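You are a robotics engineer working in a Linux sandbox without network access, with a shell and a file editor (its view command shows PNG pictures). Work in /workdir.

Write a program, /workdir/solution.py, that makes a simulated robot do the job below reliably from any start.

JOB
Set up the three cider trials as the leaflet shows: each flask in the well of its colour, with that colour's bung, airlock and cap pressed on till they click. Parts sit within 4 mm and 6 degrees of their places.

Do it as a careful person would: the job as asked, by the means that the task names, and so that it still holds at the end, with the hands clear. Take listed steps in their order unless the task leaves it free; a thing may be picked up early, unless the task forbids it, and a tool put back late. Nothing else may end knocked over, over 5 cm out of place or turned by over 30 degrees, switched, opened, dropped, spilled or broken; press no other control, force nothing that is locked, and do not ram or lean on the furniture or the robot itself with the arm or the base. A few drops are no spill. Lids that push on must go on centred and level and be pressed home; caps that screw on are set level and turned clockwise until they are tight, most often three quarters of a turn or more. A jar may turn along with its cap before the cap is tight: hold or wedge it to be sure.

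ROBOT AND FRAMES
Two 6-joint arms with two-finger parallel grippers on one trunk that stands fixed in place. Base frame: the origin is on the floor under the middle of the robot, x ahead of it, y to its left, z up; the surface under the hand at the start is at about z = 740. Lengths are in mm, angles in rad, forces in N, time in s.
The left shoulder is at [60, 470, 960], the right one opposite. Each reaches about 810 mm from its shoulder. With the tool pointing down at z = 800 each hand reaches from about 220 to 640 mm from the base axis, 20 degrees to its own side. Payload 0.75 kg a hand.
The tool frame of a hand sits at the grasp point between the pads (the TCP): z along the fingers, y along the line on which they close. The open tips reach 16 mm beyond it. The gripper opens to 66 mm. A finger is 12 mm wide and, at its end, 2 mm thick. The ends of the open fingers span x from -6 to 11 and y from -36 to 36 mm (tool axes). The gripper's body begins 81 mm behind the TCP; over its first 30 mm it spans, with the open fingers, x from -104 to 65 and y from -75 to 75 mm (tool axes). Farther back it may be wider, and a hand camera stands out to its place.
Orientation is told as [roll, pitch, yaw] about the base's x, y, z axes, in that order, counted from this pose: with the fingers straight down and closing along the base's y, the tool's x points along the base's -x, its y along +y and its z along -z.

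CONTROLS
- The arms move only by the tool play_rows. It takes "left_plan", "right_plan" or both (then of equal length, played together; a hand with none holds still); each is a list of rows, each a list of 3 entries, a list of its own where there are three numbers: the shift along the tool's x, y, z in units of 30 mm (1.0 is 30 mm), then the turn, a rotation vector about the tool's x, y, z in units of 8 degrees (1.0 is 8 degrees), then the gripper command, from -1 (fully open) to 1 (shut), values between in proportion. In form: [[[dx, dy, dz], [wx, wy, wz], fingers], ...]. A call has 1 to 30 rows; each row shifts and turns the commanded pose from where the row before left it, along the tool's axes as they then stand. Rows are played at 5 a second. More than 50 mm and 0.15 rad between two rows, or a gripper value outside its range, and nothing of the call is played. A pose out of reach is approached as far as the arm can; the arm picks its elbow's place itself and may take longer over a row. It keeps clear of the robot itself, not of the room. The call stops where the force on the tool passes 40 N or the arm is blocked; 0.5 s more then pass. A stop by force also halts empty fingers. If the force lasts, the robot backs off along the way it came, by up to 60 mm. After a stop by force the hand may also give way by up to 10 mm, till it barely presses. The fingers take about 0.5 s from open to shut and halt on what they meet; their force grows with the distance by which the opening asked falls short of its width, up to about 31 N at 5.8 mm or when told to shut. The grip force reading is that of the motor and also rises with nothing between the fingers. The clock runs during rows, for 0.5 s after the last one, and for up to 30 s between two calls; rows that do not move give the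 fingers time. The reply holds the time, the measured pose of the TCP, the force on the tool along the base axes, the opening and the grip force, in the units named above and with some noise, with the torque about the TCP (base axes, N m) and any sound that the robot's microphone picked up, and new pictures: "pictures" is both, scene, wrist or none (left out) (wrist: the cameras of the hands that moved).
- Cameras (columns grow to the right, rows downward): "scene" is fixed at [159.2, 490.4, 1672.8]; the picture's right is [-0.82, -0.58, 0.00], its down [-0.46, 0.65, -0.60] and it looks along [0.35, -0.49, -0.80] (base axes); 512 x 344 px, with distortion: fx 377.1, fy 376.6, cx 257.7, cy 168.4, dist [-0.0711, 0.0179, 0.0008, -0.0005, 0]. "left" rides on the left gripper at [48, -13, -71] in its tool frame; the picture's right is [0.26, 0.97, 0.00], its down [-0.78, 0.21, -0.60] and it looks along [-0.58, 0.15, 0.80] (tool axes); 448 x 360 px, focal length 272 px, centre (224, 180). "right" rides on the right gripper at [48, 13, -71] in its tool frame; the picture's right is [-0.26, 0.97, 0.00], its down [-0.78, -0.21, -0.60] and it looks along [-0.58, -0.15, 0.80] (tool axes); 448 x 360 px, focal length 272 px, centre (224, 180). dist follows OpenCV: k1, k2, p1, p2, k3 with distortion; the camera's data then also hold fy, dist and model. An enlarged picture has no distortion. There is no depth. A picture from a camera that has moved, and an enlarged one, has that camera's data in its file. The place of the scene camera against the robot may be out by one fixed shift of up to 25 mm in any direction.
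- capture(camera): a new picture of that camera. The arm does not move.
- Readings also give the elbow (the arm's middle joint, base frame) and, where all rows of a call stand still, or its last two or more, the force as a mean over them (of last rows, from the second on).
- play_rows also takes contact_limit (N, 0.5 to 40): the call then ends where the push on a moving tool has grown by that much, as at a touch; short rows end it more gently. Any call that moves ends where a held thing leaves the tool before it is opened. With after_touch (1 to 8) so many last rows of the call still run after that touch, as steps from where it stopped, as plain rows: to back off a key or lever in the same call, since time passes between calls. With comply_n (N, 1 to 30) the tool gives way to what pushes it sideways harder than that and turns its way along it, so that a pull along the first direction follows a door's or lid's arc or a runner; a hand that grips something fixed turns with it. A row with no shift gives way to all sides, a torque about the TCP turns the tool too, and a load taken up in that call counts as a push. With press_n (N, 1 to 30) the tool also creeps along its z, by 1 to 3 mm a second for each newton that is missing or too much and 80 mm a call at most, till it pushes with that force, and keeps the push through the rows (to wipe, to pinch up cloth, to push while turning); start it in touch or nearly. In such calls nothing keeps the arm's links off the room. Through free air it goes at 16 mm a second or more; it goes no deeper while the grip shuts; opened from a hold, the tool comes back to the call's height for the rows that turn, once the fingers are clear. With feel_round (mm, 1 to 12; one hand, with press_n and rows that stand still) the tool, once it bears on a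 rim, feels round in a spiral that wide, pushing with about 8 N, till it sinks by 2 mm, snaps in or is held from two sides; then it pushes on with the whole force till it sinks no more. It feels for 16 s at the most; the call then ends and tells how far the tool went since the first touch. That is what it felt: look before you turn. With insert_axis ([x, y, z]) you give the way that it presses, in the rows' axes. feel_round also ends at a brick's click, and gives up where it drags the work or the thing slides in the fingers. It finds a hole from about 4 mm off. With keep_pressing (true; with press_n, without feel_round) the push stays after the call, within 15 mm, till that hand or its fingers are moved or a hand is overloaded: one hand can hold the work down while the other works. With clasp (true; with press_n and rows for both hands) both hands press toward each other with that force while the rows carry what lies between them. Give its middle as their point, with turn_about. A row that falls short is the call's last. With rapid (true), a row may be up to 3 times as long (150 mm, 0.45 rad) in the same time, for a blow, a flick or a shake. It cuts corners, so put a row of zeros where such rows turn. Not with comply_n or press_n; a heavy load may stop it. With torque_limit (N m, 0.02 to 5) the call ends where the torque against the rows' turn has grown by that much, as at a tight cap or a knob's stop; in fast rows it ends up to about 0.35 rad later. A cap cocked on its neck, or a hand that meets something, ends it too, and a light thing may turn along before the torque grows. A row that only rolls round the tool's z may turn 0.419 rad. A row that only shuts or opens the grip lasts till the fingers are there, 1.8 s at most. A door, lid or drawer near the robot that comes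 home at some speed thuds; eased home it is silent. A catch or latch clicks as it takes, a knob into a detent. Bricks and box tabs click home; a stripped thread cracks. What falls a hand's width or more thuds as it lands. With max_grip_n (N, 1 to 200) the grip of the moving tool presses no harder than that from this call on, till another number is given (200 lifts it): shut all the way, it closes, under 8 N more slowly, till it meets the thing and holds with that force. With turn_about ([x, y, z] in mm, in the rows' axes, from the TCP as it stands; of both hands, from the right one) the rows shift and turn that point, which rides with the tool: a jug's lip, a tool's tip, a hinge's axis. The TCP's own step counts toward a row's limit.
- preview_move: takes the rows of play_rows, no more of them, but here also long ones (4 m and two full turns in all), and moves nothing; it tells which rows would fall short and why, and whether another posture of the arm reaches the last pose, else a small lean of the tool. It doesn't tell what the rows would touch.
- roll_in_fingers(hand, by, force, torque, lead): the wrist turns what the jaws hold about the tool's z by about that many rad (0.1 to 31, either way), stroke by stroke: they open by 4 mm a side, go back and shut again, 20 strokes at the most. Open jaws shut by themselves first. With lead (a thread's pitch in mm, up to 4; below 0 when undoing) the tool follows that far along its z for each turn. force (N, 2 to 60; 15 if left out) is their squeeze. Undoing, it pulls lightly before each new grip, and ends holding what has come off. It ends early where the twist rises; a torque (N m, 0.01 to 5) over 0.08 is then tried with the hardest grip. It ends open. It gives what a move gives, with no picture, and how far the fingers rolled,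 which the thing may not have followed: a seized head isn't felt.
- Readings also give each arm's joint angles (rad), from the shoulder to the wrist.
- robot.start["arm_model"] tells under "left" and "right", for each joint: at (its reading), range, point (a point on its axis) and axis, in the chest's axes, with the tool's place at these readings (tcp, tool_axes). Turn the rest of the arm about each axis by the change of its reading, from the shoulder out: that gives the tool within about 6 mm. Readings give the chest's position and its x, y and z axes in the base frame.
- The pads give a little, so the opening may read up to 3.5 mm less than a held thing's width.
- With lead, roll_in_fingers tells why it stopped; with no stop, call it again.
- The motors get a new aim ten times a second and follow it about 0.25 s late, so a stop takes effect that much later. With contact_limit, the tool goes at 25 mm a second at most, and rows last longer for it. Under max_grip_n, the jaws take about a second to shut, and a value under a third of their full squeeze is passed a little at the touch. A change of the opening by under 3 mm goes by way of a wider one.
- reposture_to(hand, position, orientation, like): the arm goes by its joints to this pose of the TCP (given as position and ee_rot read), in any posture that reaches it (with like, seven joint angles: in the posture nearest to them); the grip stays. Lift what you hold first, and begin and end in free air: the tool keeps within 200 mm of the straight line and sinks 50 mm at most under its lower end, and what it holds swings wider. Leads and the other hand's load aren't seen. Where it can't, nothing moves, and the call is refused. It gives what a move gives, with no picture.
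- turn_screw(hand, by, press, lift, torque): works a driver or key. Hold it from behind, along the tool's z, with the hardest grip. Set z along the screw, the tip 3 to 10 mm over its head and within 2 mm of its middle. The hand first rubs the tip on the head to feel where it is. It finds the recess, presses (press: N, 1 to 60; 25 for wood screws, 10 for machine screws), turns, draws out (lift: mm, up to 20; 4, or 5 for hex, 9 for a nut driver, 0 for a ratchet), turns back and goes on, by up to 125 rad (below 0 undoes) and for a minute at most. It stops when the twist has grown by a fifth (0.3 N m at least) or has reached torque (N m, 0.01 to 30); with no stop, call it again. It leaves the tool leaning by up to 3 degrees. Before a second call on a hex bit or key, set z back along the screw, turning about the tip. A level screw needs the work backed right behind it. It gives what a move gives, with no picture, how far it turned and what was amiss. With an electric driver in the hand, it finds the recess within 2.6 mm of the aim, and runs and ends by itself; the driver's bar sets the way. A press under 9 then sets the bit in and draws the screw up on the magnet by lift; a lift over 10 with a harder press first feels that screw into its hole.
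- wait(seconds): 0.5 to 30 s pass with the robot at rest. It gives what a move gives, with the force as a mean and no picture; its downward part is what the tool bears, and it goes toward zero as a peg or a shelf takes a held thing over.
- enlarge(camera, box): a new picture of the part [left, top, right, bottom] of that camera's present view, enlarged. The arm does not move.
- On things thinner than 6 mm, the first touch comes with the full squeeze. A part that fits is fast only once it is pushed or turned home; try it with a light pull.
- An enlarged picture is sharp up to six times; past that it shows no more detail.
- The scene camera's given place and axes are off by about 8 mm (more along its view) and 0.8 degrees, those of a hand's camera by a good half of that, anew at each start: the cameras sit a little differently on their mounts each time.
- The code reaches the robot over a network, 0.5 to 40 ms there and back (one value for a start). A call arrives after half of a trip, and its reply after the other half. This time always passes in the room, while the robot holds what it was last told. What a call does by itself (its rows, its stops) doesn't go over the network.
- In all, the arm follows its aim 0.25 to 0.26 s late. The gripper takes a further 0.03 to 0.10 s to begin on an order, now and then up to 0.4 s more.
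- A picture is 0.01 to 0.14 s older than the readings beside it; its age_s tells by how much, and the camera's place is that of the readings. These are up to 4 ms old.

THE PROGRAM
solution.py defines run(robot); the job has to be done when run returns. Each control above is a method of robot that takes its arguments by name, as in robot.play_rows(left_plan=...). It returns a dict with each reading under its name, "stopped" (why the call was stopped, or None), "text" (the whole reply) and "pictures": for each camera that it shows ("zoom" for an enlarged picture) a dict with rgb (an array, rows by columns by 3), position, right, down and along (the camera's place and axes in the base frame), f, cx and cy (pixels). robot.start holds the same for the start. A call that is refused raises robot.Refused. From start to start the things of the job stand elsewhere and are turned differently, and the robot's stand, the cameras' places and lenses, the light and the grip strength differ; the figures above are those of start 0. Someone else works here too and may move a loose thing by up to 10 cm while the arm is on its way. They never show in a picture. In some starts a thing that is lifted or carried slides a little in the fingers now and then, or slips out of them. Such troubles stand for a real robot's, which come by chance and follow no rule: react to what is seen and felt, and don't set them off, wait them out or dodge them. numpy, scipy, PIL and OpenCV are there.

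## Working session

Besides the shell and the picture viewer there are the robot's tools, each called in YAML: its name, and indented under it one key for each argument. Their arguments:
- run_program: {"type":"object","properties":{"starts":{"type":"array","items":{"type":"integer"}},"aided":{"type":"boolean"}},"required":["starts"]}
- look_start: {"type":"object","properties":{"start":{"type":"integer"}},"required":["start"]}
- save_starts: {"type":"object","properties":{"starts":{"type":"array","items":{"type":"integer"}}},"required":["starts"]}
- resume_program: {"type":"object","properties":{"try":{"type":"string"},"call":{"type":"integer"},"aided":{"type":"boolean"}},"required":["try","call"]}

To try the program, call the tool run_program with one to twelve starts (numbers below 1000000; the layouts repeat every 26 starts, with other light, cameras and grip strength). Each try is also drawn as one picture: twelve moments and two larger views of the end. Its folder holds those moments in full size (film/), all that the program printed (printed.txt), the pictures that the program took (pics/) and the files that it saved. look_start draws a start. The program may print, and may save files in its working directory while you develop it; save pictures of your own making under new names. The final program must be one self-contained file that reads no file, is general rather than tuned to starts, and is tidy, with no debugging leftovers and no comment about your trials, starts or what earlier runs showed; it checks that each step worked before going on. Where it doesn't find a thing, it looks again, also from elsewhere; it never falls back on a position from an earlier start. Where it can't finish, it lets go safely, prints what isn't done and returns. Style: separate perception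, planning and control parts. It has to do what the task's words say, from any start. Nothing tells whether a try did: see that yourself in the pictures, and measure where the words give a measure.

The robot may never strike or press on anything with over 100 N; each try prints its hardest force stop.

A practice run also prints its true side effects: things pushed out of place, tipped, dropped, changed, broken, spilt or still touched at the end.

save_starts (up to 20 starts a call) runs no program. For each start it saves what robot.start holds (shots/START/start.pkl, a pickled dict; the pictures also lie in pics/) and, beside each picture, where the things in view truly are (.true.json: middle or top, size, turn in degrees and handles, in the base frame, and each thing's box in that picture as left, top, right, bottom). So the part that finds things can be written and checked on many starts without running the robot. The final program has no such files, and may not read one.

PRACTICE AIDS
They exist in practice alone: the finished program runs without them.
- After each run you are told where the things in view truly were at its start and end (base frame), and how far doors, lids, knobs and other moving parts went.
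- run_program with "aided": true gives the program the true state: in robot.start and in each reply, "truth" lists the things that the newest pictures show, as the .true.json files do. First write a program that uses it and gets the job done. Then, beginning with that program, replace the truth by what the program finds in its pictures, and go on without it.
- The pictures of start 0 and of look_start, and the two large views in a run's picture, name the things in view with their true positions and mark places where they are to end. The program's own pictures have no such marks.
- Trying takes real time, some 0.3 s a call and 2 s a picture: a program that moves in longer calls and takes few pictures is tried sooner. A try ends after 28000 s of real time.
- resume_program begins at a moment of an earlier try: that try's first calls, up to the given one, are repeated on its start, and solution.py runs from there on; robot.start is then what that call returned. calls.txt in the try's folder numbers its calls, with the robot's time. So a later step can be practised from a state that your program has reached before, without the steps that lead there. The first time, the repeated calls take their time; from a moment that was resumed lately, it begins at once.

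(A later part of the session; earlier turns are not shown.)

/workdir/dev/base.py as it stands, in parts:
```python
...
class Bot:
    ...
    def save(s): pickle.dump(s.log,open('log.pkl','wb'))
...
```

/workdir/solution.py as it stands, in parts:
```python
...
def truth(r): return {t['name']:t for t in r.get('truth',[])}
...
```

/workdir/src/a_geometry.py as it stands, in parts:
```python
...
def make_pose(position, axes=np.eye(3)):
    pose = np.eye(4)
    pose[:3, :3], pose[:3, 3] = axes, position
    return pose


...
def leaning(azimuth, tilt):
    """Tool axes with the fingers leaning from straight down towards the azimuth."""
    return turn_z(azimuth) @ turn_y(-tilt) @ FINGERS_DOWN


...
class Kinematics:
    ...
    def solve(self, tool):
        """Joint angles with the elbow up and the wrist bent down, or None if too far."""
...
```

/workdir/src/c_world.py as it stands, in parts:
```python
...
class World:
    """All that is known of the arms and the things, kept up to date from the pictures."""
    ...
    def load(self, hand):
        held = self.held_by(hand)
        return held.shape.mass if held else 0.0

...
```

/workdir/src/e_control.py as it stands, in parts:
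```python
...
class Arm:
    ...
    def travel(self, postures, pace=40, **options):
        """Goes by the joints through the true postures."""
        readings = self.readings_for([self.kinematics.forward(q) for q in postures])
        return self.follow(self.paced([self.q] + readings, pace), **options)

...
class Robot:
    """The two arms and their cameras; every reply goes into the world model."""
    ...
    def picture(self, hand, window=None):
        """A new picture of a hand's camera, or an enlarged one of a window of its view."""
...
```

```bash
cd /workdir; cat src/c_world.py
```

```text
class Filter:
    """An iterated Kalman filter over blocks of numbers."""

    def __init__(self):
        self.x, self.cov = np.zeros(0), np.zeros((0, 0))

    def add(self, spread):
        block = np.arange(len(self.x), len(self.x) + len(spread))
        self.x = np.pad(self.x, (0, len(spread)))
        self.cov = np.pad(self.cov, (0, len(spread)))
        self.fade(block, 0.0, spread)
        return block

    def fade(self, block, keep, spread):
        """Keeps that share of what is known of a block and lets the rest start anew."""
        self.x[block] *= keep
        self.cov[block] *= keep
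        self.cov[:, block] *= keep
        self.cov[block, block] += (1 - keep ** 2) * np.square(spread)

    def slopes(self, function, active, x):
        value = function(x)
        columns = []
        for index in active:
            moved = x.copy()
            moved[index] += 1e-4
            columns.append((function(moved) - value) / 1e-4)
        return value, np.column_stack(columns)

    def derive(self, block, function, active, spread):
        """Makes a block a function of the active numbers, plus fresh noise."""
        value, slopes = self.slopes(function, active, self.x)
        step = np.eye(len(self.x))
        step[block] = 0
        step[np.ix_(block, active)] = slopes
        self.x[block] = value
        self.cov = step @ self.cov @ step.T
        self.cov[block, block] += np.square(spread)

    def update(self, residuals, active, gate=np.inf):
        """Takes in whitened residuals unless they contradict what is known by more than the gate."""
        prior = self.cov[np.ix_(active, active)]
        weight = np.linalg.inv(prior)
        change, x = np.zeros(len(active)), self.x.copy()
        for _ in range(3):
            value, slopes = self.slopes(residuals, active, x)
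            posterior = np.linalg.inv(weight + slopes.T @ slopes)
            change = posterior @ slopes.T @ (slopes @ change - value)
            x[active] = self.x[active] + change
        if change @ weight @ change > gate:
            return False
        gain = self.cov[:, active] @ weight
        self.x += gain @ change
        self.cov += gain @ (posterior - prior) @ gain.T
        self.cov = (self.cov + self.cov.T) / 2
        return True


@dataclass
class ArmState:
    """What an arm's motors read, and the mass that it carries."""
    q: np.ndarray
    opening: float
    torques: np.ndarray


class ArmModel:
    """Where a hand and its camera truly are, given the readings and the filter's numbers."""

    DRIFT = np.array([1.3, 1.3, 1.3, 0.25 * DEG, 0.25 * DEG, 0.25 * DEG])

    def __init__(self, kinematics, mount, estimate):
        self.kinematics, self.nominal_mount, self.estimate = kinematics, mount, estimate
        self.offsets = estimate.add(np.array([0.6, 0.6, 0.8, 2.5, 2.5, 2.5]) * DEG)
        self.flex = estimate.add([1e-5, 0.002, 0.002, 0.012, 0.012, 1e-5])
        self.drift = estimate.add(self.DRIFT)
        self.fingers = estimate.add([1.0, 1.0, 1.0])
        self.mounting = estimate.add([4, 4, 4, 0.4 * DEG, 0.4 * DEG, 0.4 * DEG])
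        self.numbers = np.arange(self.offsets[0], self.mounting[-1] + 1)
        self.state = None

    def take(self, state):
        """Takes a new reading; the part of the error that no joint explains fades with travel."""
        if self.state is not None:
            travel = np.abs(state.q - self.state.q).sum() / 1.2
            travel += np.abs(state.torques - self.state.torques).sum() / 8
            self.estimate.fade(self.drift, np.exp(-travel), self.DRIFT)
        self.state = state

    def tool(self, x=None, state=None):
        x, state = self.estimate.x if x is None else x, state or self.state
        pose = self.kinematics.forward(state.q + x[self.offsets] + x[self.flex] * state.torques)
        drift = x[self.drift]
        return make_pose(transform(pose, x[self.fingers]) + drift[:3], rotation(drift[3:]) @ pose[:3, :3])

    def mount(self, x=None):
        change = (self.estimate.x if x is None else x)[self.mounting]
        return make_pose(self.nominal_mount[:3, 3] + change[:3], rotation(change[3:]) @ self.nominal_mount[:3, :3])

    def camera(self, x=None, state=None):
        return self.tool(x, state) @ self.mount(x)

    def reading_for(self, tool, load):
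        """The joint readings with which the hand will truly be at the pose, or None."""
        x = self.estimate.x
        axes = rotation(-x[self.drift][3:]) @ tool[:3, :3]
        q = self.kinematics.solve(make_pose(tool[:3, 3] - x[self.drift][:3] - axes @ x[self.fingers], axes))
        return None if q is None else q - x[self.offsets] - x[self.flex] * self.kinematics.gravity(q, load)


@dataclass(eq=False)
class Thing:
    """A thing of the job. Its place is None (unknown), "table", "stack" or the hand that holds it."""
    kind: str
    colour: str
    numbers: np.ndarray
    base: np.ndarray = None
    place: str = None
    clicked: bool = False

    @property
    def shape(self):
        return SHAPES[self.kind]

    def __str__(self):
        return f"{self.colour} {self.kind}"


class World:
    """All that is known of the arms and the things, kept up to date from the pictures."""

    SEAT = {"flask": -WELL_DEPTH, "bung": 115.0, "airlock": 15.0, "cap": 66.0}

    def __init__(self, start):
        self.estimate = Filter()
        self.arms, self.gains = {}, dict.fromkeys(HANDS, 1.0)
        for hand in HANDS:
            kinematics = Kinematics(start["arm_model"][hand], np.array(start["chest position"]))
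            data = start["pictures"][hand]
            axes = Rotation.from_matrix(np.column_stack([data["right"], data["down"], data["along"]]))
            mount = inverse(read_pose(start, hand)) @ make_pose(data["position"], axes.as_matrix())
            self.arms[hand] = ArmModel(kinematics, mount, self.estimate)
        names = [(kind, colour) for kind in ("well",) + STACK for colour in COLOURS] + [("stand", "wood")]
        self.things = {name: Thing(*name, self.estimate.add(np.ones(5))) for name in names}
        self.leaflet = None

    # ---- where things are

    def known(self, *kinds):
        return [t for t in self.things.values() if t.place and (not kinds or t.kind in kinds)]

    def held_by(self, hand):
        return next((t for t in self.things.values() if t.place == hand), None)

    def load(self, hand):
        held = self.held_by(hand)
        return held.shape.mass if held else 0.0

    def support(self, thing):
        """The thing on which this one is to sit."""
        return self.things[(("well",) + STACK)[STACK.index(thing.kind)], thing.colour]

    def local_pose(self, thing, x=None):
        return nudged(thing.base, (self.estimate.x if x is None else x)[thing.numbers])

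    def pose(self, thing, x=None):
        local = self.local_pose(thing, x)
        return self.arms[thing.place].tool(x) @ local if thing.place in HANDS else local

    def numbers(self, thing):
        arm = self.arms[thing.place].numbers if thing.place in HANDS else []
        return np.concatenate([thing.numbers, arm]).astype(int)

    def seat(self, thing):
        """The pose of the thing when it is home; what is not yet stacked is taken as upright."""
        below = self.support(thing)
        under = self.pose(below) if below.kind == "well" or below.place == "stack" else self.seat(below)
        return make_pose(transform(under, UP * self.SEAT[thing.kind]), under[:3, :3])

    def solids_of(self, thing, pose=None):
        pose = self.pose(thing) if pose is None else pose
        return [solid.at(pose) for solid in thing.shape.body]

    def rack(self):
        wells = [self.pose(well)[:3, 3] for well in self.known("well")]
        if len(wells) < 2:
            return []
        axes = turn_z(azimuth_of(wells[-1] - wells[-2]))
        sides = (-RACK_REACH, RACK_REACH)
        around = box(sides, sides, (-RACK_HEIGHT, -1.5)) @ axes.T
        return [Solid(np.vstack([well * [1, 1, 0] + (TABLE + RACK_HEIGHT) * UP + around for well in wells]))]

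    def furniture(self):
        return self.rack() + ([self.leaflet] if self.leaflet else [])

    def arm_solids(self, hand):
        arm = self.arms[hand]
        return hand_solids(arm.tool(), arm.state.opening) + [arm.kinematics.forearm_solid(arm.state.q)]

    def scene_for(self, thing, hands=HANDS):
        """What may hide the thing; of the hands, only the given ones are counted."""
        solids = self.furniture() + [solid for hand in hands for solid in self.arm_solids(hand)]
        marks = []
        for neighbour in self.known():
            if neighbour is not thing:
                solids += self.solids_of(neighbour)
                if neighbour.colour == thing.colour and neighbour.kind not in ("well", "flask"):
                    marks += [transform(self.pose(neighbour), mark) for mark in neighbour.shape.marks]
        return Scene(solids, marks)

    # ---- changes of place

    def put(self, thing, place, base, spread):
        thing.place, thing.base = place, base
        self.estimate.fade(thing.numbers, 0.0, spread)

    def carry_over(self, thing, place, base, source, active, spread):
        """Gives the thing a new place whose uncertainty follows that of the source pose."""
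        before = source(self.estimate.x)

        def change(x):
            after = source(x)
            tip = base[:3, :3].T @ rotation_vector(after @ inverse(before))
            return np.concatenate([after[:3, 3] - before[:3, 3], tip[:2]])

        self.estimate.derive(thing.numbers, change, active, spread)
        thing.place, thing.base = place, base

    # ---- pictures

    def calibrate_camera(self, pictures):
        """Finds a camera's place on its hand from the fingers, which stay dark in all its pictures."""
        picture, arm = pictures[0], self.arms[pictures[0].hand]
        darkest = np.max([p.value for p in pictures], axis=0)
        before = self.estimate.x.copy(), self.estimate.cov.copy()
        for reach in (40, 30, 20, 12, 8, 5, 3, 2):
            points, normals, edges = finger_edges(darkest, picture, arm.mount(), reach)
            self.estimate.x, self.estimate.cov = before[0].copy(), before[1].copy()
            self.estimate.update(
                lambda x: ((picture.project(arm.mount(x), points) - edges) * normals).sum(axis=1) / (0.3 * reach),
                arm.mounting)

    def fuse(self, thing, sighting, picture, gate):
        """Takes a sighting into the filter. An outline's errors are far from independent."""
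        arm, count = self.arms[picture.hand], len(sighting.points)
        noise = np.hypot(0.5, 0.25 * sighting.scale) * np.sqrt(max(count / 12, 1))
        swelling = np.hypot(0.4, 0.25 * sighting.scale)
        common = 1 - 1 / np.sqrt(1 + count * (swelling / noise) ** 2)
        turn = self.pose(thing)[:3, :3].T @ sighting.pose[:3, :3]
        points = sighting.points @ (shortest_turn(turn[:, 2], UP) @ turn).T

        def residuals(x):
            pixels = picture.project(arm.camera(x, picture.state), transform(self.pose(thing, x), points))
            off = ((pixels - sighting.edges) * sighting.normals).sum(axis=1)
            return (off - common * off.mean()) / noise

        return self.estimate.update(residuals, np.union1d(arm.numbers, self.numbers(thing)), gate)

    def spread_in(self, thing, picture):
        """How far the thing may be from where the picture's camera expects it."""
        arm, pose = self.arms[picture.hand], self.pose(thing)
        camera = arm.camera(state=picture.state)

        def change(x):
            seen = camera @ inverse(arm.camera(x, picture.state)) @ self.pose(thing, x)
            return np.concatenate([seen[:3, 3] - pose[:3, 3], rotation_vector(inverse(pose) @ seen)[:2]])

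        active = np.union1d(arm.numbers, self.numbers(thing))
        slopes = self.estimate.slopes(change, active, self.estimate.x)[1]
        return np.sqrt(np.diag(slopes @ self.estimate.cov[np.ix_(active, active)] @ slopes.T))

    def track(self, thing, picture, hands=HANDS):
        """Looks for a thing where it should be: True if seen, False if missing, None if out of sight."""
        camera, pose = self.arms[picture.hand].camera(state=picture.state), self.pose(thing)
        scene = self.scene_for(thing, hands)
        expected = outline(thing.kind, pose, picture, camera, scene)[2].mean()
        if expected < 0.3:
            return None
        spread = 1.5 * self.spread_in(thing, picture) + [1, 1, 1, 0.01, 0.01]
        reach = np.clip(2 * spread[:3].max(), 4, 20)
        sighting = fit_outline(thing.kind, thing.colour, pose, spread, reach, picture, camera, scene)
        if sighting and sighting.match > 0.7 and sighting.in_sight > 0.25:
            if self.fuse(thing, sighting, picture, gate=40):
                return True
        return False if expected > 0.6 else None

    def fits_in(self, thing, pose):
        """Whether a thing could lie there without cutting into anything else."""
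        if thing.kind == "well":
            return on_table(pose[:3, 3])
        skin = transform(pose, thing.shape.skin)
        solids = self.furniture() + [solid for neighbour in self.known() if neighbour is not thing
                                     for solid in self.solids_of(neighbour)]
        return on_table(pose[:3, 3]) and all(solid.distance(skin).min() > -7 for solid in solids)

    def detect(self, thing, picture, hands=HANDS):
        """The best sighting of the thing anywhere on the table, or None."""
        camera, scene = self.arms[picture.hand].camera(state=picture.state), self.scene_for(thing, hands)
        mask = picture.masks[thing.colour].copy()
        for mark in scene.same_colour + (
                [solid.corners for solid in self.rack()] if thing.kind == "stand" else []):
            if np.all((mark - camera[:3, 3]) @ camera[:3, 2] > 20):
                corners = picture.project(camera, mark)
                cv2.fillConvexPoly(mask, corners[hull_order(corners)].astype(np.int32), 0)
        guesses = template_guesses if thing.kind in ("well", "stand") else blob_guesses
        calibrated = bool(self.known("well"))
        spread = resting_spread(thing.kind, 20, 4 if calibrated else 12, (1.5 if calibrated else 4) * DEG)
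        reach = {"flask": 20, "stand": 14, "airlock": 7}.get(thing.kind, 10)
        sightings = []
        for guess in guesses(thing.kind, mask, picture, camera):
            sighting = fit_outline(thing.kind, thing.colour, guess, spread, reach, picture, camera, scene)
            if not sighting or sighting.match < 0.78 or sighting.in_sight < 0.55:
                continue
            if abs(sighting.pose[2, 3] - guess[2, 3]) > 3 * spread[2] or not self.fits_in(thing, sighting.pose):
                continue
            if thing.kind in ("bung", "cap") and top_has_hole(sighting, picture, camera) is (thing.kind == "cap"):
                continue
            sightings.append(sighting)
        return max(sightings, key=lambda s: s.score, default=None)

    def discover(self, thing, sighting, picture):
        """Takes a thing as resting on the table where it was sighted."""
        pose = resting_pose(thing.kind, sighting.pose[:3, 3], azimuth_of(sighting.pose[:3, 2]))
        tilt = 2 * DEG if thing.kind == "airlock" else 0.2 * DEG
        self.put(thing, "table", pose, resting_spread(thing.kind, 30, 1.0 if thing.kind == "airlock" else 0.4, tilt))
        if not self.fuse(thing, sighting, picture, gate=40):
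            thing.place = None
        return thing.place is not None

    def observe(self, picture, things=None, hands=HANDS):
        """Updates what the picture shows; tells for each thing if it was seen, missing or out of sight."""
        things = list(self.things.values()) if things is None else things
        result = {thing: self.track(thing, picture, hands) if thing.place else None for thing in things}
        for thing in things:
            loose = thing.place == "table" and thing.kind != "well"
            if thing.place is None or (loose and result[thing] is False):
                sighting = self.detect(thing, picture, hands)
                if sighting:
                    result[thing] = self.discover(thing, sighting, picture)
        return result


def read_pose(reply, hand):
    axes = Rotation.from_euler("xyz", reply[f"{hand}_ee_rot"]).as_matrix() @ FINGERS_DOWN
    return make_pose(reply[f"{hand}_position"], axes)
```

```bash
cd /workdir; cat src/e_control.py; cat dev/base.py; cat dev/lay.py
```

```text
# ======================================================================================
# Control
# ======================================================================================

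class Arm:
    """Moves one arm. The command runs ahead of the joints by their sag and their friction."""

    SAG = np.array([0, 3.6, 1.5, 28, 5.9, 0]) * 1e-3
    FRICTION = np.array([3.5, 13, 6.9, 1.4, 1.0, 5.5]) * 1e-3

    def __init__(self, robots, hand):
        self.robots, self.world, self.hand = robots, robots.world, hand
        self.model = self.world.arms[hand]
        self.kinematics = self.model.kinematics
        self.lag = np.zeros(6)
        self.fingers = -1.0

    def take(self, reply):
        q = self.kinematics.solve(read_pose(reply, self.hand))
        rough = self.kinematics.from_reading(reply[f"{self.hand}_joint angles"])
        if q is None or np.abs(q - rough).max() > 0.03:
            q = rough
        torques = self.kinematics.gravity(q, self.world.load(self.hand))
        self.model.take(ArmState(q, reply[f"{self.hand}_opening"], torques))
        self.force = np.array(reply[f"{self.hand}_force"])

    @property
    def q(self):
        return self.model.state.q

    @property
    def opening(self):
        return self.model.state.opening

    def command(self, q, lag):
        sag = self.SAG * self.kinematics.gravity(q, self.world.load(self.hand))
        return self.kinematics.forward(q - sag + lag)

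    def row(self, shift=np.zeros(3), turn=np.zeros(3)):
        return [(shift / 30).tolist(), (turn / (8 * DEG)).tolist(), self.fingers]

    def rows_through(self, path):
        """Rows that take the joints through the path, and the lag that they will end with."""
        q, lag, rows = self.q, self.lag, []
        before = self.command(q, lag)
        for point in path:
            lag = np.clip(lag + (point - q) * 8, -self.FRICTION, self.FRICTION)
            q, after = point, self.command(point, lag)
            step = inverse(before) @ after
            parts = int(max(norm(step[:3, 3]) / 48, norm(rotation_vector(step)) / 0.145)) + 1
            for part in range(parts):
                piece = inverse(blend(before, after, part / parts)) @ blend(before, after, (part + 1) / parts)
                rows.append(self.row(piece[:3, 3], rotation_vector(piece)))
            before = after
        return rows, lag

    def play(self, rows, **options):
        return self.robots.call("play_rows", **{f"{self.hand}_plan": rows}, pictures="none", **options)

    def follow(self, path, **options):
        """Plays a path of joint readings; gives the last reply."""
        rows, lag = self.rows_through(path)
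        rows.append(self.row())
        for part in np.array_split(np.arange(len(rows)), -(-len(rows) // 30)):
            reply = self.play([rows[i] for i in part], **options)
            if reply["stopped"]:
                self.lag = np.zeros(6)
                return reply
        self.lag = np.clip(lag + path[-1] - self.q, -self.FRICTION, self.FRICTION)
        return reply

    def paced(self, corners, pace):
        """Points along a joint-space polyline, at most pace mm apart, eased in and out."""
        fine = np.vstack([corners[0]] + [np.linspace(a, b, 13)[1:] for a, b in zip(corners, corners[1:])])
        poses = [self.kinematics.forward(q) for q in fine]
        steps = [inverse(a) @ b for a, b in zip(poses, poses[1:])]
        effort = np.cumsum([0] + [max(norm(step[:3, 3]), 300 * norm(rotation_vector(step)), 1e-6) for step in steps])
        count = int(effort[-1] / pace) + 1
        speed = np.convolve(np.ones(count), np.ones(3 if count > 2 else 1))
        stations = np.cumsum(speed) / speed.sum() * effort[-1]
        return np.column_stack([np.interp(stations, effort, joint) for joint in fine.T])

    def readings_for(self, poses):
        readings = [self.model.reading_for(pose, self.world.load(self.hand)) for pose in poses]
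        if any(q is None for q in readings):
            raise Setback(f"the {self.hand} hand cannot reach that far")
        return readings

    def travel(self, postures, pace=40, **options):
        """Goes by the joints through the true postures."""
        readings = self.readings_for([self.kinematics.forward(q) for q in postures])
        return self.follow(self.paced([self.q] + readings, pace), **options)

    def slide(self, goal, pace=20, **options):
        """Goes straight to a true pose."""
        start = self.model.tool()
        count = int(norm(goal[:3, 3] - start[:3, 3]) / 25) + 1
        readings = self.readings_for([blend(start, goal, (i + 1) / count) for i in range(count)])
        return self.follow(self.paced([self.q] + readings, pace), **options)

    def settle(self, goal, within=1.0, tries=3):
        """Closes the last millimetres to a true pose; gives the distance that is left."""
        for attempt in range(tries + 1):
            off = inverse(goal) @ self.model.tool()
            error = max(norm(off[:3, 3]), 60 * norm(rotation_vector(off)))
            if error < within or attempt == tries or self.slide(goal)["stopped"]:
                return error

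    def set_opening(self, opening, **options):
        self.fingers = float(np.clip(1 - 2 * opening / FULL_OPENING, -1, 1))
        return self.play([self.row()], **options)


class Setback(Exception):
    """A step did not work out; it may be tried again."""


class Robot:
    """The two arms and their cameras; every reply goes into the world model."""

    def __init__(self, robot, world):
        self.robot, self.world = robot, world
        self.arms = {hand: Arm(self, hand) for hand in HANDS}
        self.take(robot.start)

    def take(self, reply):
        for hand, arm in self.arms.items():
            if f"{hand}_position" in reply:
                arm.take(reply)

    def call(self, control, **arguments):
        try:
            reply = getattr(self.robot, control)(**arguments)
        except self.robot.Refused as refusal:
            raise Setback(f"{control} was refused: {refusal}") from refusal
        self.take(reply)
        return reply

    def picture(self, hand, window=None):
        """A new picture of a hand's camera, or an enlarged one of a window of its view."""
        if window is None:
            data = self.call("capture", camera=hand)["pictures"][hand]
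        else:
            data = self.call("enlarge", camera=hand, box=window)["pictures"]["zoom"]
        return Picture(hand, data, self.world.arms[hand].state, self.world.gains[hand])


import numpy as np, pickle, cv2
from scipy.spatial.transform import Rotation as Rot
R0=np.diag([-1.,1,-1])
SH={'left':np.array([60,470,960.]),'right':np.array([60,-470,960.])}
def rot_of(e): return Rot.from_euler('xyz',e).as_matrix()@R0
def eul_of(R): return Rot.from_matrix(R@R0).as_euler('xyz')
def lean(az,tilt,roll=0.):
    "tool leaning towards azimuth az by tilt (deg), rolled about its z"
    return Rot.from_euler('z',az,degrees=True).as_matrix()@Rot.from_euler('y',-tilt,degrees=True).as_matrix()@R0@Rot.from_euler('z',roll,degrees=True).as_matrix()
def azim(h,p): d=np.array(p)-SH[h]; return np.degrees(np.arctan2(d[1],d[0]))
class Bot:
    def __init__(s,robot):
        s.r=robot; s.last=dict(robot.start); s.grip={'left':-1.,'right':-1.}; s.log=[('start',{},robot.start)]
    def call(s,name,**k):
        r=getattr(s.r,name)(**k); s.last.update(r); s.log.append((name,k,r)); return r
    def pose(s,h): return np.array(s.last[h+'_position']),rot_of(s.last[h+'_ee_rot'])
    def rows(s,h,p,R,step=30.,ang=0.12,extra=0):
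        p0,Ra=s.pose(h); w=Rot.from_matrix(Ra.T@R).as_rotvec(); d=np.array(p)-p0
        n=int(max(1,np.ceil(np.linalg.norm(d)/step),np.ceil(np.linalg.norm(w)/ang)))
        out=[]
        for i in range(n):
            Ri=Ra@Rot.from_rotvec(w*i/n).as_matrix()
            out.append([(Ri.T@d/n/30).tolist(),(w/n/np.radians(8)).tolist(),s.grip[h]])
        return out+[[[0,0,0],[0,0,0],s.grip[h]]]*extra
    def move(s,h,p,R,pictures='none',step=30.,extra=0,**k):
        rows=s.rows(h,p,R,step,extra=extra)
        while rows:
            r=s.call('play_rows',**{h+'_plan':rows[:30]},pictures=pictures if len(rows)<=30 else 'none',**k); rows=rows[30:]
            if r['stopped']: break
        p1,R1=s.pose(h)
        print(len(s.log)-1,h,'goal',np.round(p,1),'err',np.round(p1-p,1),np.round(np.degrees(Rot.from_matrix(R1@R.T).as_rotvec()),1),'F',r.get(h+'_force'),r['stopped'] or '')
        return r
    def fingers(s,h,g,**k):
        s.grip[h]=g
        r=s.call('play_rows',**{h+'_plan':[[[0,0,0],[0,0,0],g]]},**{'pictures':'none',**k})
        print(len(s.log)-1,h,'fingers',g,r[h+'_opening'],r[h+'_gripper_force'],r['stopped'] or ''); return r
    def save(s): pickle.dump(s.log,open('log.pkl','wb'))
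def truth(r): return {t['name']:t for t in r.get('truth',[])}
CAMP={'left':np.array([48,-13,-71.]),'right':np.array([48,13,-71.])}
CAMA={'left':np.array([-0.58,0.15,0.80]),'right':np.array([-0.58,-0.15,0.80])}
def proj(pic,P):
    d=np.asarray(P,float)-pic['position']; z=d@pic['along']
    return np.stack([pic['cx']+pic['f']*(d@pic['right'])/z,pic['cy']+pic['f']*(d@pic['down'])/z],-1)
def zoom_at(b,cam,pic,P,half):
    u,v=proj(pic,P); H,W=pic['rgb'].shape[:2]
    box=[int(max(0,u-half)),int(max(0,v-half*.8)),int(min(W,u+half)),int(min(H,v+half*.8))]
    return b.call('enlarge',camera=cam,box=box)
import json
for s in range(26):
    t={}
    for c in ['scene','left','right']:
        for x in json.load(open(f'shots/{s}/pics/000_{c}.true.json'))['things']: t[x['name']]=x
    print(s,' '.join(f"{''.join(w[:2] for w in n.split())}:{x['centre'][0]:.0f},{x['centre'][1]:.0f}"+(f"@{x['yaw']:.0f}" if 'airlock' in n else '')+(f"T{x['tilt']}" if (x['tilt']!=0)!=(n.endswith('airlock')) else '') for n,x in t.items()))
```

View /workdir/start0/pics/000_scene.png

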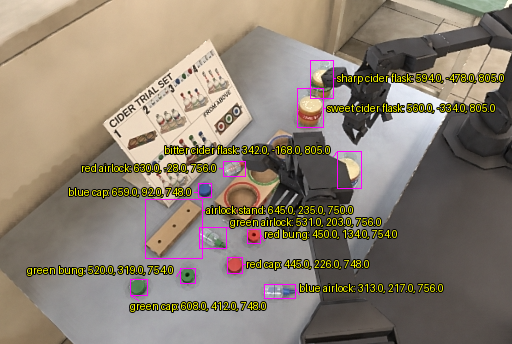

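```bash
cd /workdir; python dev/lay.py; cat dev/cover.py; cat dev/e2.py; cat runs/006_start0/printed.txt | tail -50
```

```text
0 swcifl:560,-334 shcifl:594,-478 bicifl:342,-168 rebu:450,134 reai:630,-28@-24 reca:445,226 grbu:520,319 grai:531,203@92 grca:608,412 blbu:436,-121 blai:313,217@124 blca:659,92 aist:645,235@-90
1 swcifl:617,-402 shcifl:327,19 bicifl:373,-252 rebu:680,307 reai:310,165@-50 reca:512,452 grbu:512,231 grai:460,315@125 grca:332,260 blbu:577,152 blai:274,366@152 blca:414,215 citrle:728,-70 aist:595,285@-90
2 swcifl:611,-418 shcifl:453,-497 bicifl:590,-212 rebu:494,375 reai:616,33@-3 reca:536,318 grbu:396,301 grai:502,131@-119 grca:282,-15 blbu:381,-16 blai:614,-100@27 blca:378,-169 citrle:800,-45 aist:595,185@-90
3 swcifl:430,-224 shcifl:570,-335 bicifl:549,-156 rebu:314,177 reai:315,383@101 reca:432,571 grbu:752,340 grai:617,89@67 grca:295,281 blbu:380,463 blai:501,376@165 blca:340,104 aist:595,385@-90
4 swcifl:349,-163 shcifl:613,-277 bicifl:400,-296 rebu:655,227 reai:418,286@101 reca:455,357 grbu:292,31 grai:636,424@-10 grca:534,441 blbu:321,97 blai:603,340@-141 blca:381,82 aist:586,281@-90
5 swcifl:463,-381 shcifl:629,-411 bicifl:590,-198 rebu:514,130 reai:608,42@-65 reca:241,-60 grbu:635,314 grai:446,107@21 grca:612,-88 blbu:382,226 blai:465,210@-175 blca:672,179 aist:595,185@-90 citrle:791,-93
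6 swcifl:485,-373 shcifl:649,-330 bicifl:403,-116 rebu:426,-10 reai:552,201@39 reca:536,258 grbu:456,216 grai:668,-44@-61 grca:474,369 blbu:334,15 blai:368,252@-67 blca:660,422
7 swcifl:375,-391 shcifl:574,-529 bicifl:580,-366 rebu:463,144 reai:625,-13@121 reca:480,371 grbu:282,91 grai:575,81@-90 grca:690,167 blbu:527,308 blai:728,307@25 blca:391,-132 aist:595,185@-90
8 swcifl:408,-212 shcifl:379,-49 bicifl:659,42 rebu:391,399 reai:534,497@-31 reca:597,616 grbu:617,184 grai:289,434@-168 grca:420,184 blbu:713,219 blai:743,498@56 blca:511,398
9 swcifl:480,-355 shcifl:674,-284 bicifl:304,-97 rebu:589,141 reai:584,30@-41 reca:507,325 grbu:393,434 grai:392,101@47 grca:350,23 blbu:347,281 blai:640,25@-14 blca:569,69
10 swcifl:539,-274 shcifl:487,-404 bicifl:330,-98 rebu:402,422 reai:617,-102@53 reca:511,265 grai:463,414@170 grca:233,46 blbu:400,238 blai:712,287@86 blca:683,391 aist:595,285@-90
11 swcifl:385,-230 shcifl:588,-400 bicifl:647,-280 rebu:729,264 reai:621,92@17 reca:373,204 grbu:751,383 grai:433,348@-29 grca:492,254 blbu:306,98 blai:356,21@115 blca:370,-52 aist:645,235@-90
12 swcifl:435,-357 shcifl:523,-619 bicifl:602,-405 rebu:451,103 reai:743,238@156 reca:474,235 grbu:546,186 grai:626,10@-137 grca:328,89 blbu:365,-78 blai:544,24@173T0 blca:432,-104
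13 swcifl:413,-323 shcifl:451,-552 bicifl:556,-499 rebu:533,110 reai:327,72@-146 reca:476,277 grbu:652,-138 grai:622,242@-48 grca:417,-186 blbu:449,59 blai:400,-44@71 blca:347,-133
14 swcifl:370,-194 shcifl:608,-291 bicifl:446,-402 rebu:399,273 reai:438,192@174 reca:380,343 grbu:617,147 grai:684,305@170 grca:316,-26 blbu:279,275 blai:484,331@-179 blca:386,-46 aist:595,285@-90
15 swcifl:435,-247 shcifl:273,0 bicifl:604,-125 rebu:663,326 reai:501,225@-7 reca:423,376 grbu:412,445 grai:684,402@123 grca:256,228 blbu:456,311 blai:542,327@-122 blca:350,164 aist:595,285@-90 citrle:771,18
16 swcifl:304,-305 shcifl:665,-594 bicifl:410,-510 rebu:455,233 reai:694,100@-22 reca:380,-42 grbu:529,-13 grai:382,59@-12 grca:320,-139 blbu:294,98 blai:596,-56@152 blca:577,-193 aist:595,85@-90 citrle:716,-263
17 swcifl:462,-233 shcifl:349,18 bicifl:754,-203 rebu:765,382 reai:491,381@31 reca:308,523 grbu:289,220 grai:606,568@-170 grca:513,514 blbu:596,144 blai:402,205@-3 blca:365,439 aist:595,385@-90
18 swcifl:606,-394 shcifl:380,-407 bicifl:328,-241 rebu:613,72 reai:615,-142@-166 reca:385,118 grbu:461,427 grai:476,326@79 grca:272,385 blbu:495,244 blai:359,219@124 blca:682,403 aist:595,285@-90 citrle:777,89
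19 swcifl:310,-230 shcifl:575,-337 bicifl:589,-210 rebu:393,446 reai:352,286@-2 reca:398,99 grbu:533,471 grai:648,432@-124 grca:411,312 blbu:344,40 blai:307,120@10 blca:727,327 aist:595,285@-90
20 swcifl:369,-165 shcifl:448,-446 bicifl:634,-317 rebu:565,222 reai:682,56@-130 reca:474,358 grbu:405,10 grai:328,172@-130 grca:424,-60 blbu:469,204 blai:654,109@112 blca:435,97 aist:646,245@-90
21 swcifl:558,-350 shcifl:298,-50 bicifl:607,-216 rebu:329,85 reai:355,114@71 reca:483,296 grbu:692,429 grai:372,298@-106 grca:703,322 blbu:522,414 blca:637,77 aist:595,285@-90
22 swcifl:392,-398 shcifl:670,-395 bicifl:598,-248 rebu:430,186 reai:415,-24@169 reca:477,328 grbu:459,123 grai:714,178@98 grca:446,243 blbu:340,263 blai:333,1@118 blca:387,-179 aist:595,185@-90
23 swcifl:386,-253 shcifl:550,-355 bicifl:393,-136 rebu:284,59 reai:375,424@-27 reca:455,248 grbu:524,299 grai:635,-44@-13 grca:477,431 blbu:712,273 blai:223,149@28 blca:370,-31
24 swcifl:579,-410 shcifl:606,-237 bicifl:350,-298 rebu:355,-148 reai:349,104@-119 reca:290,240 grbu:478,225 grai:682,184@135 grca:476,349 blbu:499,120 blai:569,302@168 blca:344,14 aist:595,135@-90
25 swcifl:454,-276 shcifl:548,-400 bicifl:342,-16 rebu:408,275 reai:350,490@-49 reca:304,141 grbu:511,343 grai:686,382@-165 grca:491,259 blbu:380,364 blai:545,509@-28 blca:390,89 aist:595,285@-90 citrle:756,-104
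import sys,pickle
exec(''.join(open(f'src/{n}.py').read() for n in('a_geometry','b_perception','c_world','e_control')))
np.set_printoptions(suppress=True,precision=2,linewidth=200)
for s in (12,0):
  d=pickle.load(open(f'shots/{s}/start.pkl','rb')); w=World(d)
  for h in HANDS:
    k=w.arms[h].kinematics; q=k.from_reading(d[h+'_joint angles']); print(h,k.upper,k.fore,k.hand,k.crank,q,k.solve(read_pose(d,h)),k.forward(q)[:3,3],d[h+'_position'],k.gravity(q,0))
print(np.array([[*pickle.load(open(f'shots/{s}/start.pkl','rb'))['left_position'],*pickle.load(open(f'shots/{s}/start.pkl','rb'))['right_position']] for s in range(26)]).T.round())
print(len(FINGER_SKIN),len(BODY_SKIN),{k:len(v.skin) for k,v in SHAPES.items()})
h='left'; arm=w.arms[h]; pic=Picture(h,d['pictures'][h],None)
G=np.array([(x,y,756.) for x in np.arange(220,790,20) for y in np.arange(-120,650,20)])
C=[]
for x in range(250,650,40):
 for y in range(0,620,60):
  for z in (1000,1060):
   for daz in (-60,-30,0,30,60):
    for tilt in (-15,0,15):
     az=azimuth_of([x-60,y-470])+daz*DEG; T=make_pose([x,y,z],leaning(az,tilt*DEG)); q=arm.kinematics.reachable(T)
     if q is None: continue
     cam=T@arm.mount(); ok=pic.contains(pic.project(cam,G),20)
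     for s in hand_solids(T,66)[:4]: ok&=~s.hides(cam[:3,3],G,4)
     dist=np.linalg.norm(G-cam[:3,3],axis=1); C.append(((x,y,z,round(az/DEG),tilt),ok*np.clip((620-dist)/200,0,1)*((cam[2,3]-756)/dist>.55)))
cov=np.zeros(len(G))
for i in range(7):
    b=max(C,key=lambda c:(np.exp(-1.5*cov)-np.exp(-1.5*(cov+c[1]))).sum()); cov+=b[1]; print(b[0],(cov>.5).mean(),(cov>1.3).mean())
def run(robot):
    b=Bot(robot)
    try: go(b)
    finally: b.save()
def look(b,h,tgt,R,dist,half,zmin=800):
    tgt=np.array(tgt,float); p=tgt-R@CAMA[h]*dist-R@CAMP[h]; p[2]=max(p[2],zmin)
    b.move(h,[p[0],p[1],max(p[2],880)],R)
    r=b.move(h,p,R,pictures='wrist',extra=2)
    zoom_at(b,h,r['pictures'][h],tgt,half)
def go(b):
    b.move('right',[330,-400,1000],lean(10,0))
    look(b,'left',[520,319,754],lean(-18,30),170,70)
    look(b,'left',[608,412,748],lean(-8,35),170,70)
    look(b,'left',[313,217,756],lean(-56,0,-90),150,110)
    look(b,'left',[313,217,756],lean(-56,10,90),150,110)
    look(b,'left',[531,203,756],lean(-15,30),170,100)
    b.move('left',[380,200,950],lean(-40,0))
    look(b,'right',[560,-334,815],lean(15,45),260,110,zmin=830)
    b.move('right',[330,-400,1000],lean(10,20))
    look(b,'right',[560,-334,850],lean(15,10),160,110,zmin=910)
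    # the other hand's outline
    R=lean(60,54); tgt=np.array([400,130,1050.]); p=tgt-R@CAMA['right']*400-R@CAMP['right']
    b.move('right',p,R)
    for roll in (0,45,-45,90):
        b.move('left',[400,130,950],lean(-20,0,roll))
        b.call('capture',camera='right')
        if roll in (0,90):
            r=b.call('capture',camera='right'); zoom_at(b,'right',r['pictures']['right'],[400,130,1030],110)
    b.move('left',[400,130,950],lean(-20,0,0))
    for g in (-0.5,0,0.5,1,-1):
        b.fingers('left',g,pictures='wrist')
1 right goal [ 330 -400 1000] err [ 0.6  3.9 -0.7] [0.8 0.1 0. ] F [2.5, 1.1, 1.0] 
2 left goal [443.6 330.7 880. ] err [ 1.3 -1.9  4.4] [-0.5 -0.2  0.3] F [0.6, -0.5, 1.6] 
3 left goal [443.6 330.7 800. ] err [-0.1 -1.7  0.2] [-0.4  0.2 -0.5] F [-0.3, -1.2, 1.1] 
5 left goal [528.3 410.6 880. ] err [ -6.7   2.2 -13.7] [ 0.1  1.9 -0.3] F [0.8, -0.6, -1.7] 
6 left goal [528.3 410.6 800. ] err [ 8.5  2.6 12.1] [-0.2 -1.4  0.8] F [-0.3, 0.1, 1.5] 
8 left goal [286.  187.3 880. ] err [-1.2  6.4 -8.3] [ 1.5  0.2 -0.5] F [-0.1, 0.5, -1.2] 
9 left goal [286.  187.3 805. ] err [ 4.3 -5.9  7. ] [-0.9 -0.8  0.2] F [0.8, 0.5, 1.3] 
11 left goal [335.3 253.6 880. ] err [-22.  -29.9 -34.6] [  3.6  -4.9 -72.8] F [1.1, -2.5, -2.0] 
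12 left goal [335.3 253.6 802.6] err [-21.  -28.5  42.6] [  3.3  -5.  -71.8] F [2.0, -2.3, -1.0] 
14 left goal [454.  210.7 880. ] err [-0.6  3.4  0.1] [-0.   0.3  1.1] F [0.1, -0.4, 0.4] 
15 left goal [454.  210.7 800. ] err [ 3.2 -1.5  8.2] [-0.7 -0.7 -0.5] F [0.1, -0.6, 1.4] 
17 left goal [380 200 950] err [ -0.1   3.1 -15.6] [0.9 1.1 1. ] F [-0.6, 0.6, -2.3] 
18 right goal [ 389.5 -352.8  880. ] err [-5.  -6.5 19.2] [-0.9  4.8 -0.9] F [0.5, 1.1, 0.9] 
19 right goal [ 389.5 -352.8  839.2] err [-4.6 -4.5 55.7] [-0.6  4.5 -0.3] F [1.0, 0.7, 0.5] 
21 right goal [ 330 -400 1000] err [-4.7 -0.2 -9.7] [-0.2  1.3  0.2] F [-0.9, 0.6, -1.9] 
22 right goal [ 505.  -337.4  910. ] err [-0.1 -3.3  8.3] [ 0.1 -0.2 -0.8] F [-4.0, -0.5, 0.5] 
23 right goal [ 505.  -337.4  910. ] err [1.1 0.5 0.3] [-0.2  0.2  0.3] F [-4.0, -1.7, -0.2] 
25 right goal [ 204.5 -114.6 1047.5] err [ 0.1 -2.6 -6.5] [-0.8 -0.8  0.3] F [0.7, 1.7, 0.2] 
26 left goal [400 130 950] err [-2.2  1.9  8.5] [-0.1 -0.4 -0.8] F [-2.7, 3.9, -1.0] 
30 left goal [400 130 950] err [ 0.7 -1.5 -0.3] [-0.2 -0.2  0.9] F [-2.3, 1.7, -0.4] 
32 left goal [400 130 950] err [ 0.  -1.4 -0.9] [ 0.1  0.2 -1. ] F [-1.3, 2.8, -0.6] 
34 left goal [400 130 950] err [ 0.5 -1.3 -4.7] [ 0.2 -0.1  0.7] F [0.6, -1.4, -0.1] 
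38 left goal [400 130 950] err [-2.6  0.4 -4.2] [ 0.5  0.7 -1.3] F [0.0, -0.2, -1.4] 
39 left fingers -0.5 49.9 0.1 
40 left fingers 0 33.1 0.1 
41 left fingers 0.5 16.0 0.0 
42 left fingers 1 0.0 24.0 
43 left fingers -1 66.0 0.0 
```

```bash
cd /workdir; df -h . | tail -1; du -sh runs/*; python - <<'E'
import json
for c in ['scene','left','right']:
    for x in json.load(open(f'shots/12/pics/000_{c}.true.json'))['things']:
        if 'airlock' in x['name']: print(c,x)
E
python - <<'E'
from PIL import Image
im=Image.open('/workdir/shots/12/pics/000_scene.png'); im.crop((130,60,400,300)).resize((1080,960),Image.LANCZOS).save('/workdir/dev/a.png')
E
```

```text
/dev/vda        252G  1.5G   80G   2% /
712K	runs/002_start1
6.3M	runs/004_start14
21M	runs/005_start0
25M	runs/006_start0
scene {'name': 'red airlock', 'centre': [743.0, 238.0, 756.0], 'size': [32.0, 31.0, 76.0], 'yaw': 156.0, 'tilt': 90, 'foot_top_z': [740.0, 771.0], 'box': [184, 173, 204, 181]}
scene {'name': 'green airlock', 'centre': [626.0, 10.0, 756.0], 'size': [32.0, 31.0, 76.0], 'yaw': -137.0, 'tilt': 90, 'foot_top_z': [740.0, 771.0], 'box': [252, 171, 263, 185]}
scene {'name': 'blue airlock', 'centre': [544.0, 24.0, 784.0], 'size': [32.0, 31.0, 76.0], 'yaw': 173.0, 'tilt': 0, 'foot_top_z': [746.0, 822.0], 'box': [262, 171, 272, 191]}
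left {'name': 'red airlock', 'centre': [743.0, 238.0, 756.0], 'size': [32.0, 31.0, 76.0], 'yaw': 156.0, 'tilt': 90, 'foot_top_z': [740.0, 771.0]}
left {'name': 'green airlock', 'centre': [626.0, 10.0, 756.0], 'size': [32.0, 31.0, 76.0], 'yaw': -137.0, 'tilt': 90, 'foot_top_z': [740.0, 771.0]}
left {'name': 'blue airlock', 'centre': [544.0, 24.0, 784.0], 'size': [32.0, 31.0, 76.0], 'yaw': 173.0, 'tilt': 0, 'foot_top_z': [746.0, 822.0]}
right {'name': 'red airlock', 'centre': [743.0, 238.0, 756.0], 'size': [32.0, 31.0, 76.0], 'yaw': 156.0, 'tilt': 90, 'foot_top_z': [740.0, 771.0]}
right {'name': 'green airlock', 'centre': [626.0, 10.0, 756.0], 'size': [32.0, 31.0, 76.0], 'yaw': -137.0, 'tilt': 90, 'foot_top_z': [740.0, 771.0]}
right {'name': 'blue airlock', 'centre': [544.0, 24.0, 784.0], 'size': [32.0, 31.0, 76.0], 'yaw': 173.0, 'tilt': 0, 'foot_top_z': [746.0, 822.0]}
```

View /workdir/dev/a.png

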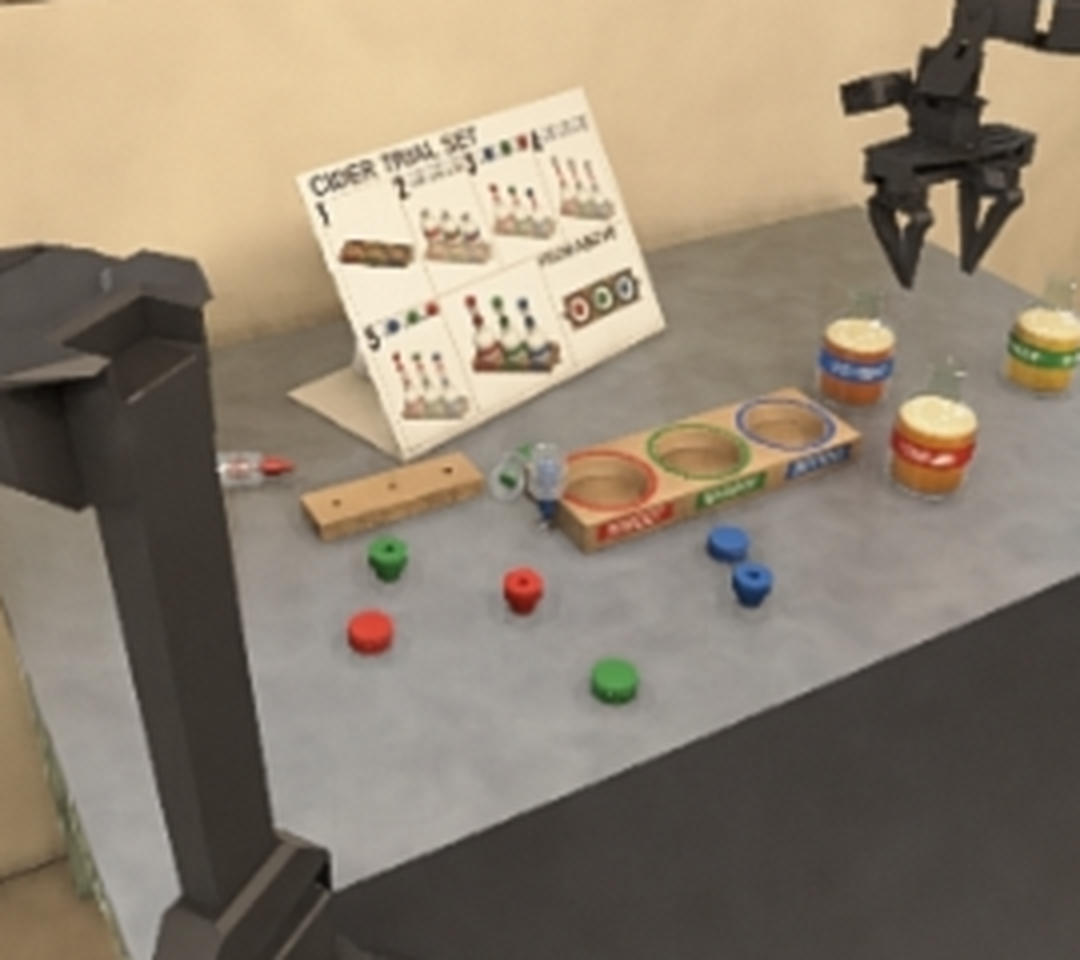

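```bash
cd /workdir; cat > dev/build.py <<'E'
import sys,glob
parts=sorted(glob.glob('/workdir/src/[a-z]_*.py'))+[f'/workdir/dev/{n}.py' for n in sys.argv[1:]]
open('/workdir/solution.py','w').write('\n\n'.join(open(p).read().strip('\n')+'\n' for p in parts))
E
cat > dev/load.py <<'E'
import glob,pickle,sys,json,time,os
for _p in sorted(glob.glob('/workdir/src/[a-z]_*.py')): exec(compile(open(_p).read(),_p,'exec'))
np.set_printoptions(suppress=True,precision=2,linewidth=200)
NAMES={'sweet cider flask':('flask','red'),'sharp cider flask':('flask','green'),'bitter cider flask':('flask','blue'),'airlock stand':('stand','wood')}
for _k in ('bung','airlock','cap'):
    for _c in COLOURS: NAMES[f'{_c} {_k}']=(_k,_c)
def load_log(run): return pickle.load(open(glob.glob(f'/workdir/runs/{run}*/log.pkl')[0],'rb'))
E
cat > dev/rec.py <<'E'
import pickle, time
np.set_printoptions(suppress=True,precision=2,linewidth=200)
class Recorder:
    def __init__(s,robot):
        s._r=robot; s.start=robot.start; s.Refused=robot.Refused; s.log=[('start',{},robot.start)]; s.truth={}; s.note(robot.start)
    def note(s,r):
        for t in r.get('truth') or []: s.truth[t['name']]=t
    def __getattr__(s,name):
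        def f(**k):
            r=getattr(s._r,name)(**k); s.log.append((name,k,r)); s.note(r); return r
        return f
    def save(s): pickle.dump(s.log,open('log.pkl','wb'))
E
cat > dev/s1.py <<'E'
TOUR=[(290,540,1060,-13,-15),(410,540,1000,-19,-15),(410,360,1060,13,-15),(530,120,1000,-37,15),(370,120,1060,12,-15),(290,0,1000,-4,-15),(370,240,1060,-37,-15)]
def run(robot):
    robot=Recorder(robot)
    try:
        world=World(robot.start); bot=Robot(robot,world)
        def post(h,v):
            x,y,z,a,t=v; s=SIDE[h]
            return bot.arms[h].kinematics.solve(make_pose([x,s*y,z],leaning(s*a*DEG,t*DEG)))
        for h in HANDS: bot.arms[h].travel([post(h,TOUR[0])])
        for h in HANDS:
            for i,v in enumerate(TOUR):
                if i: r=bot.arms[h].travel([post(h,v)])
                print(h,v,(bot.arms[h].q-post(h,v))*1000); bot.picture(h)
            bot.arms[h].travel([post(h,TOUR[0])])
    finally: robot.save()
E
python dev/build.py rec s1; python -c "import solution"
```

```text
(no output)
```

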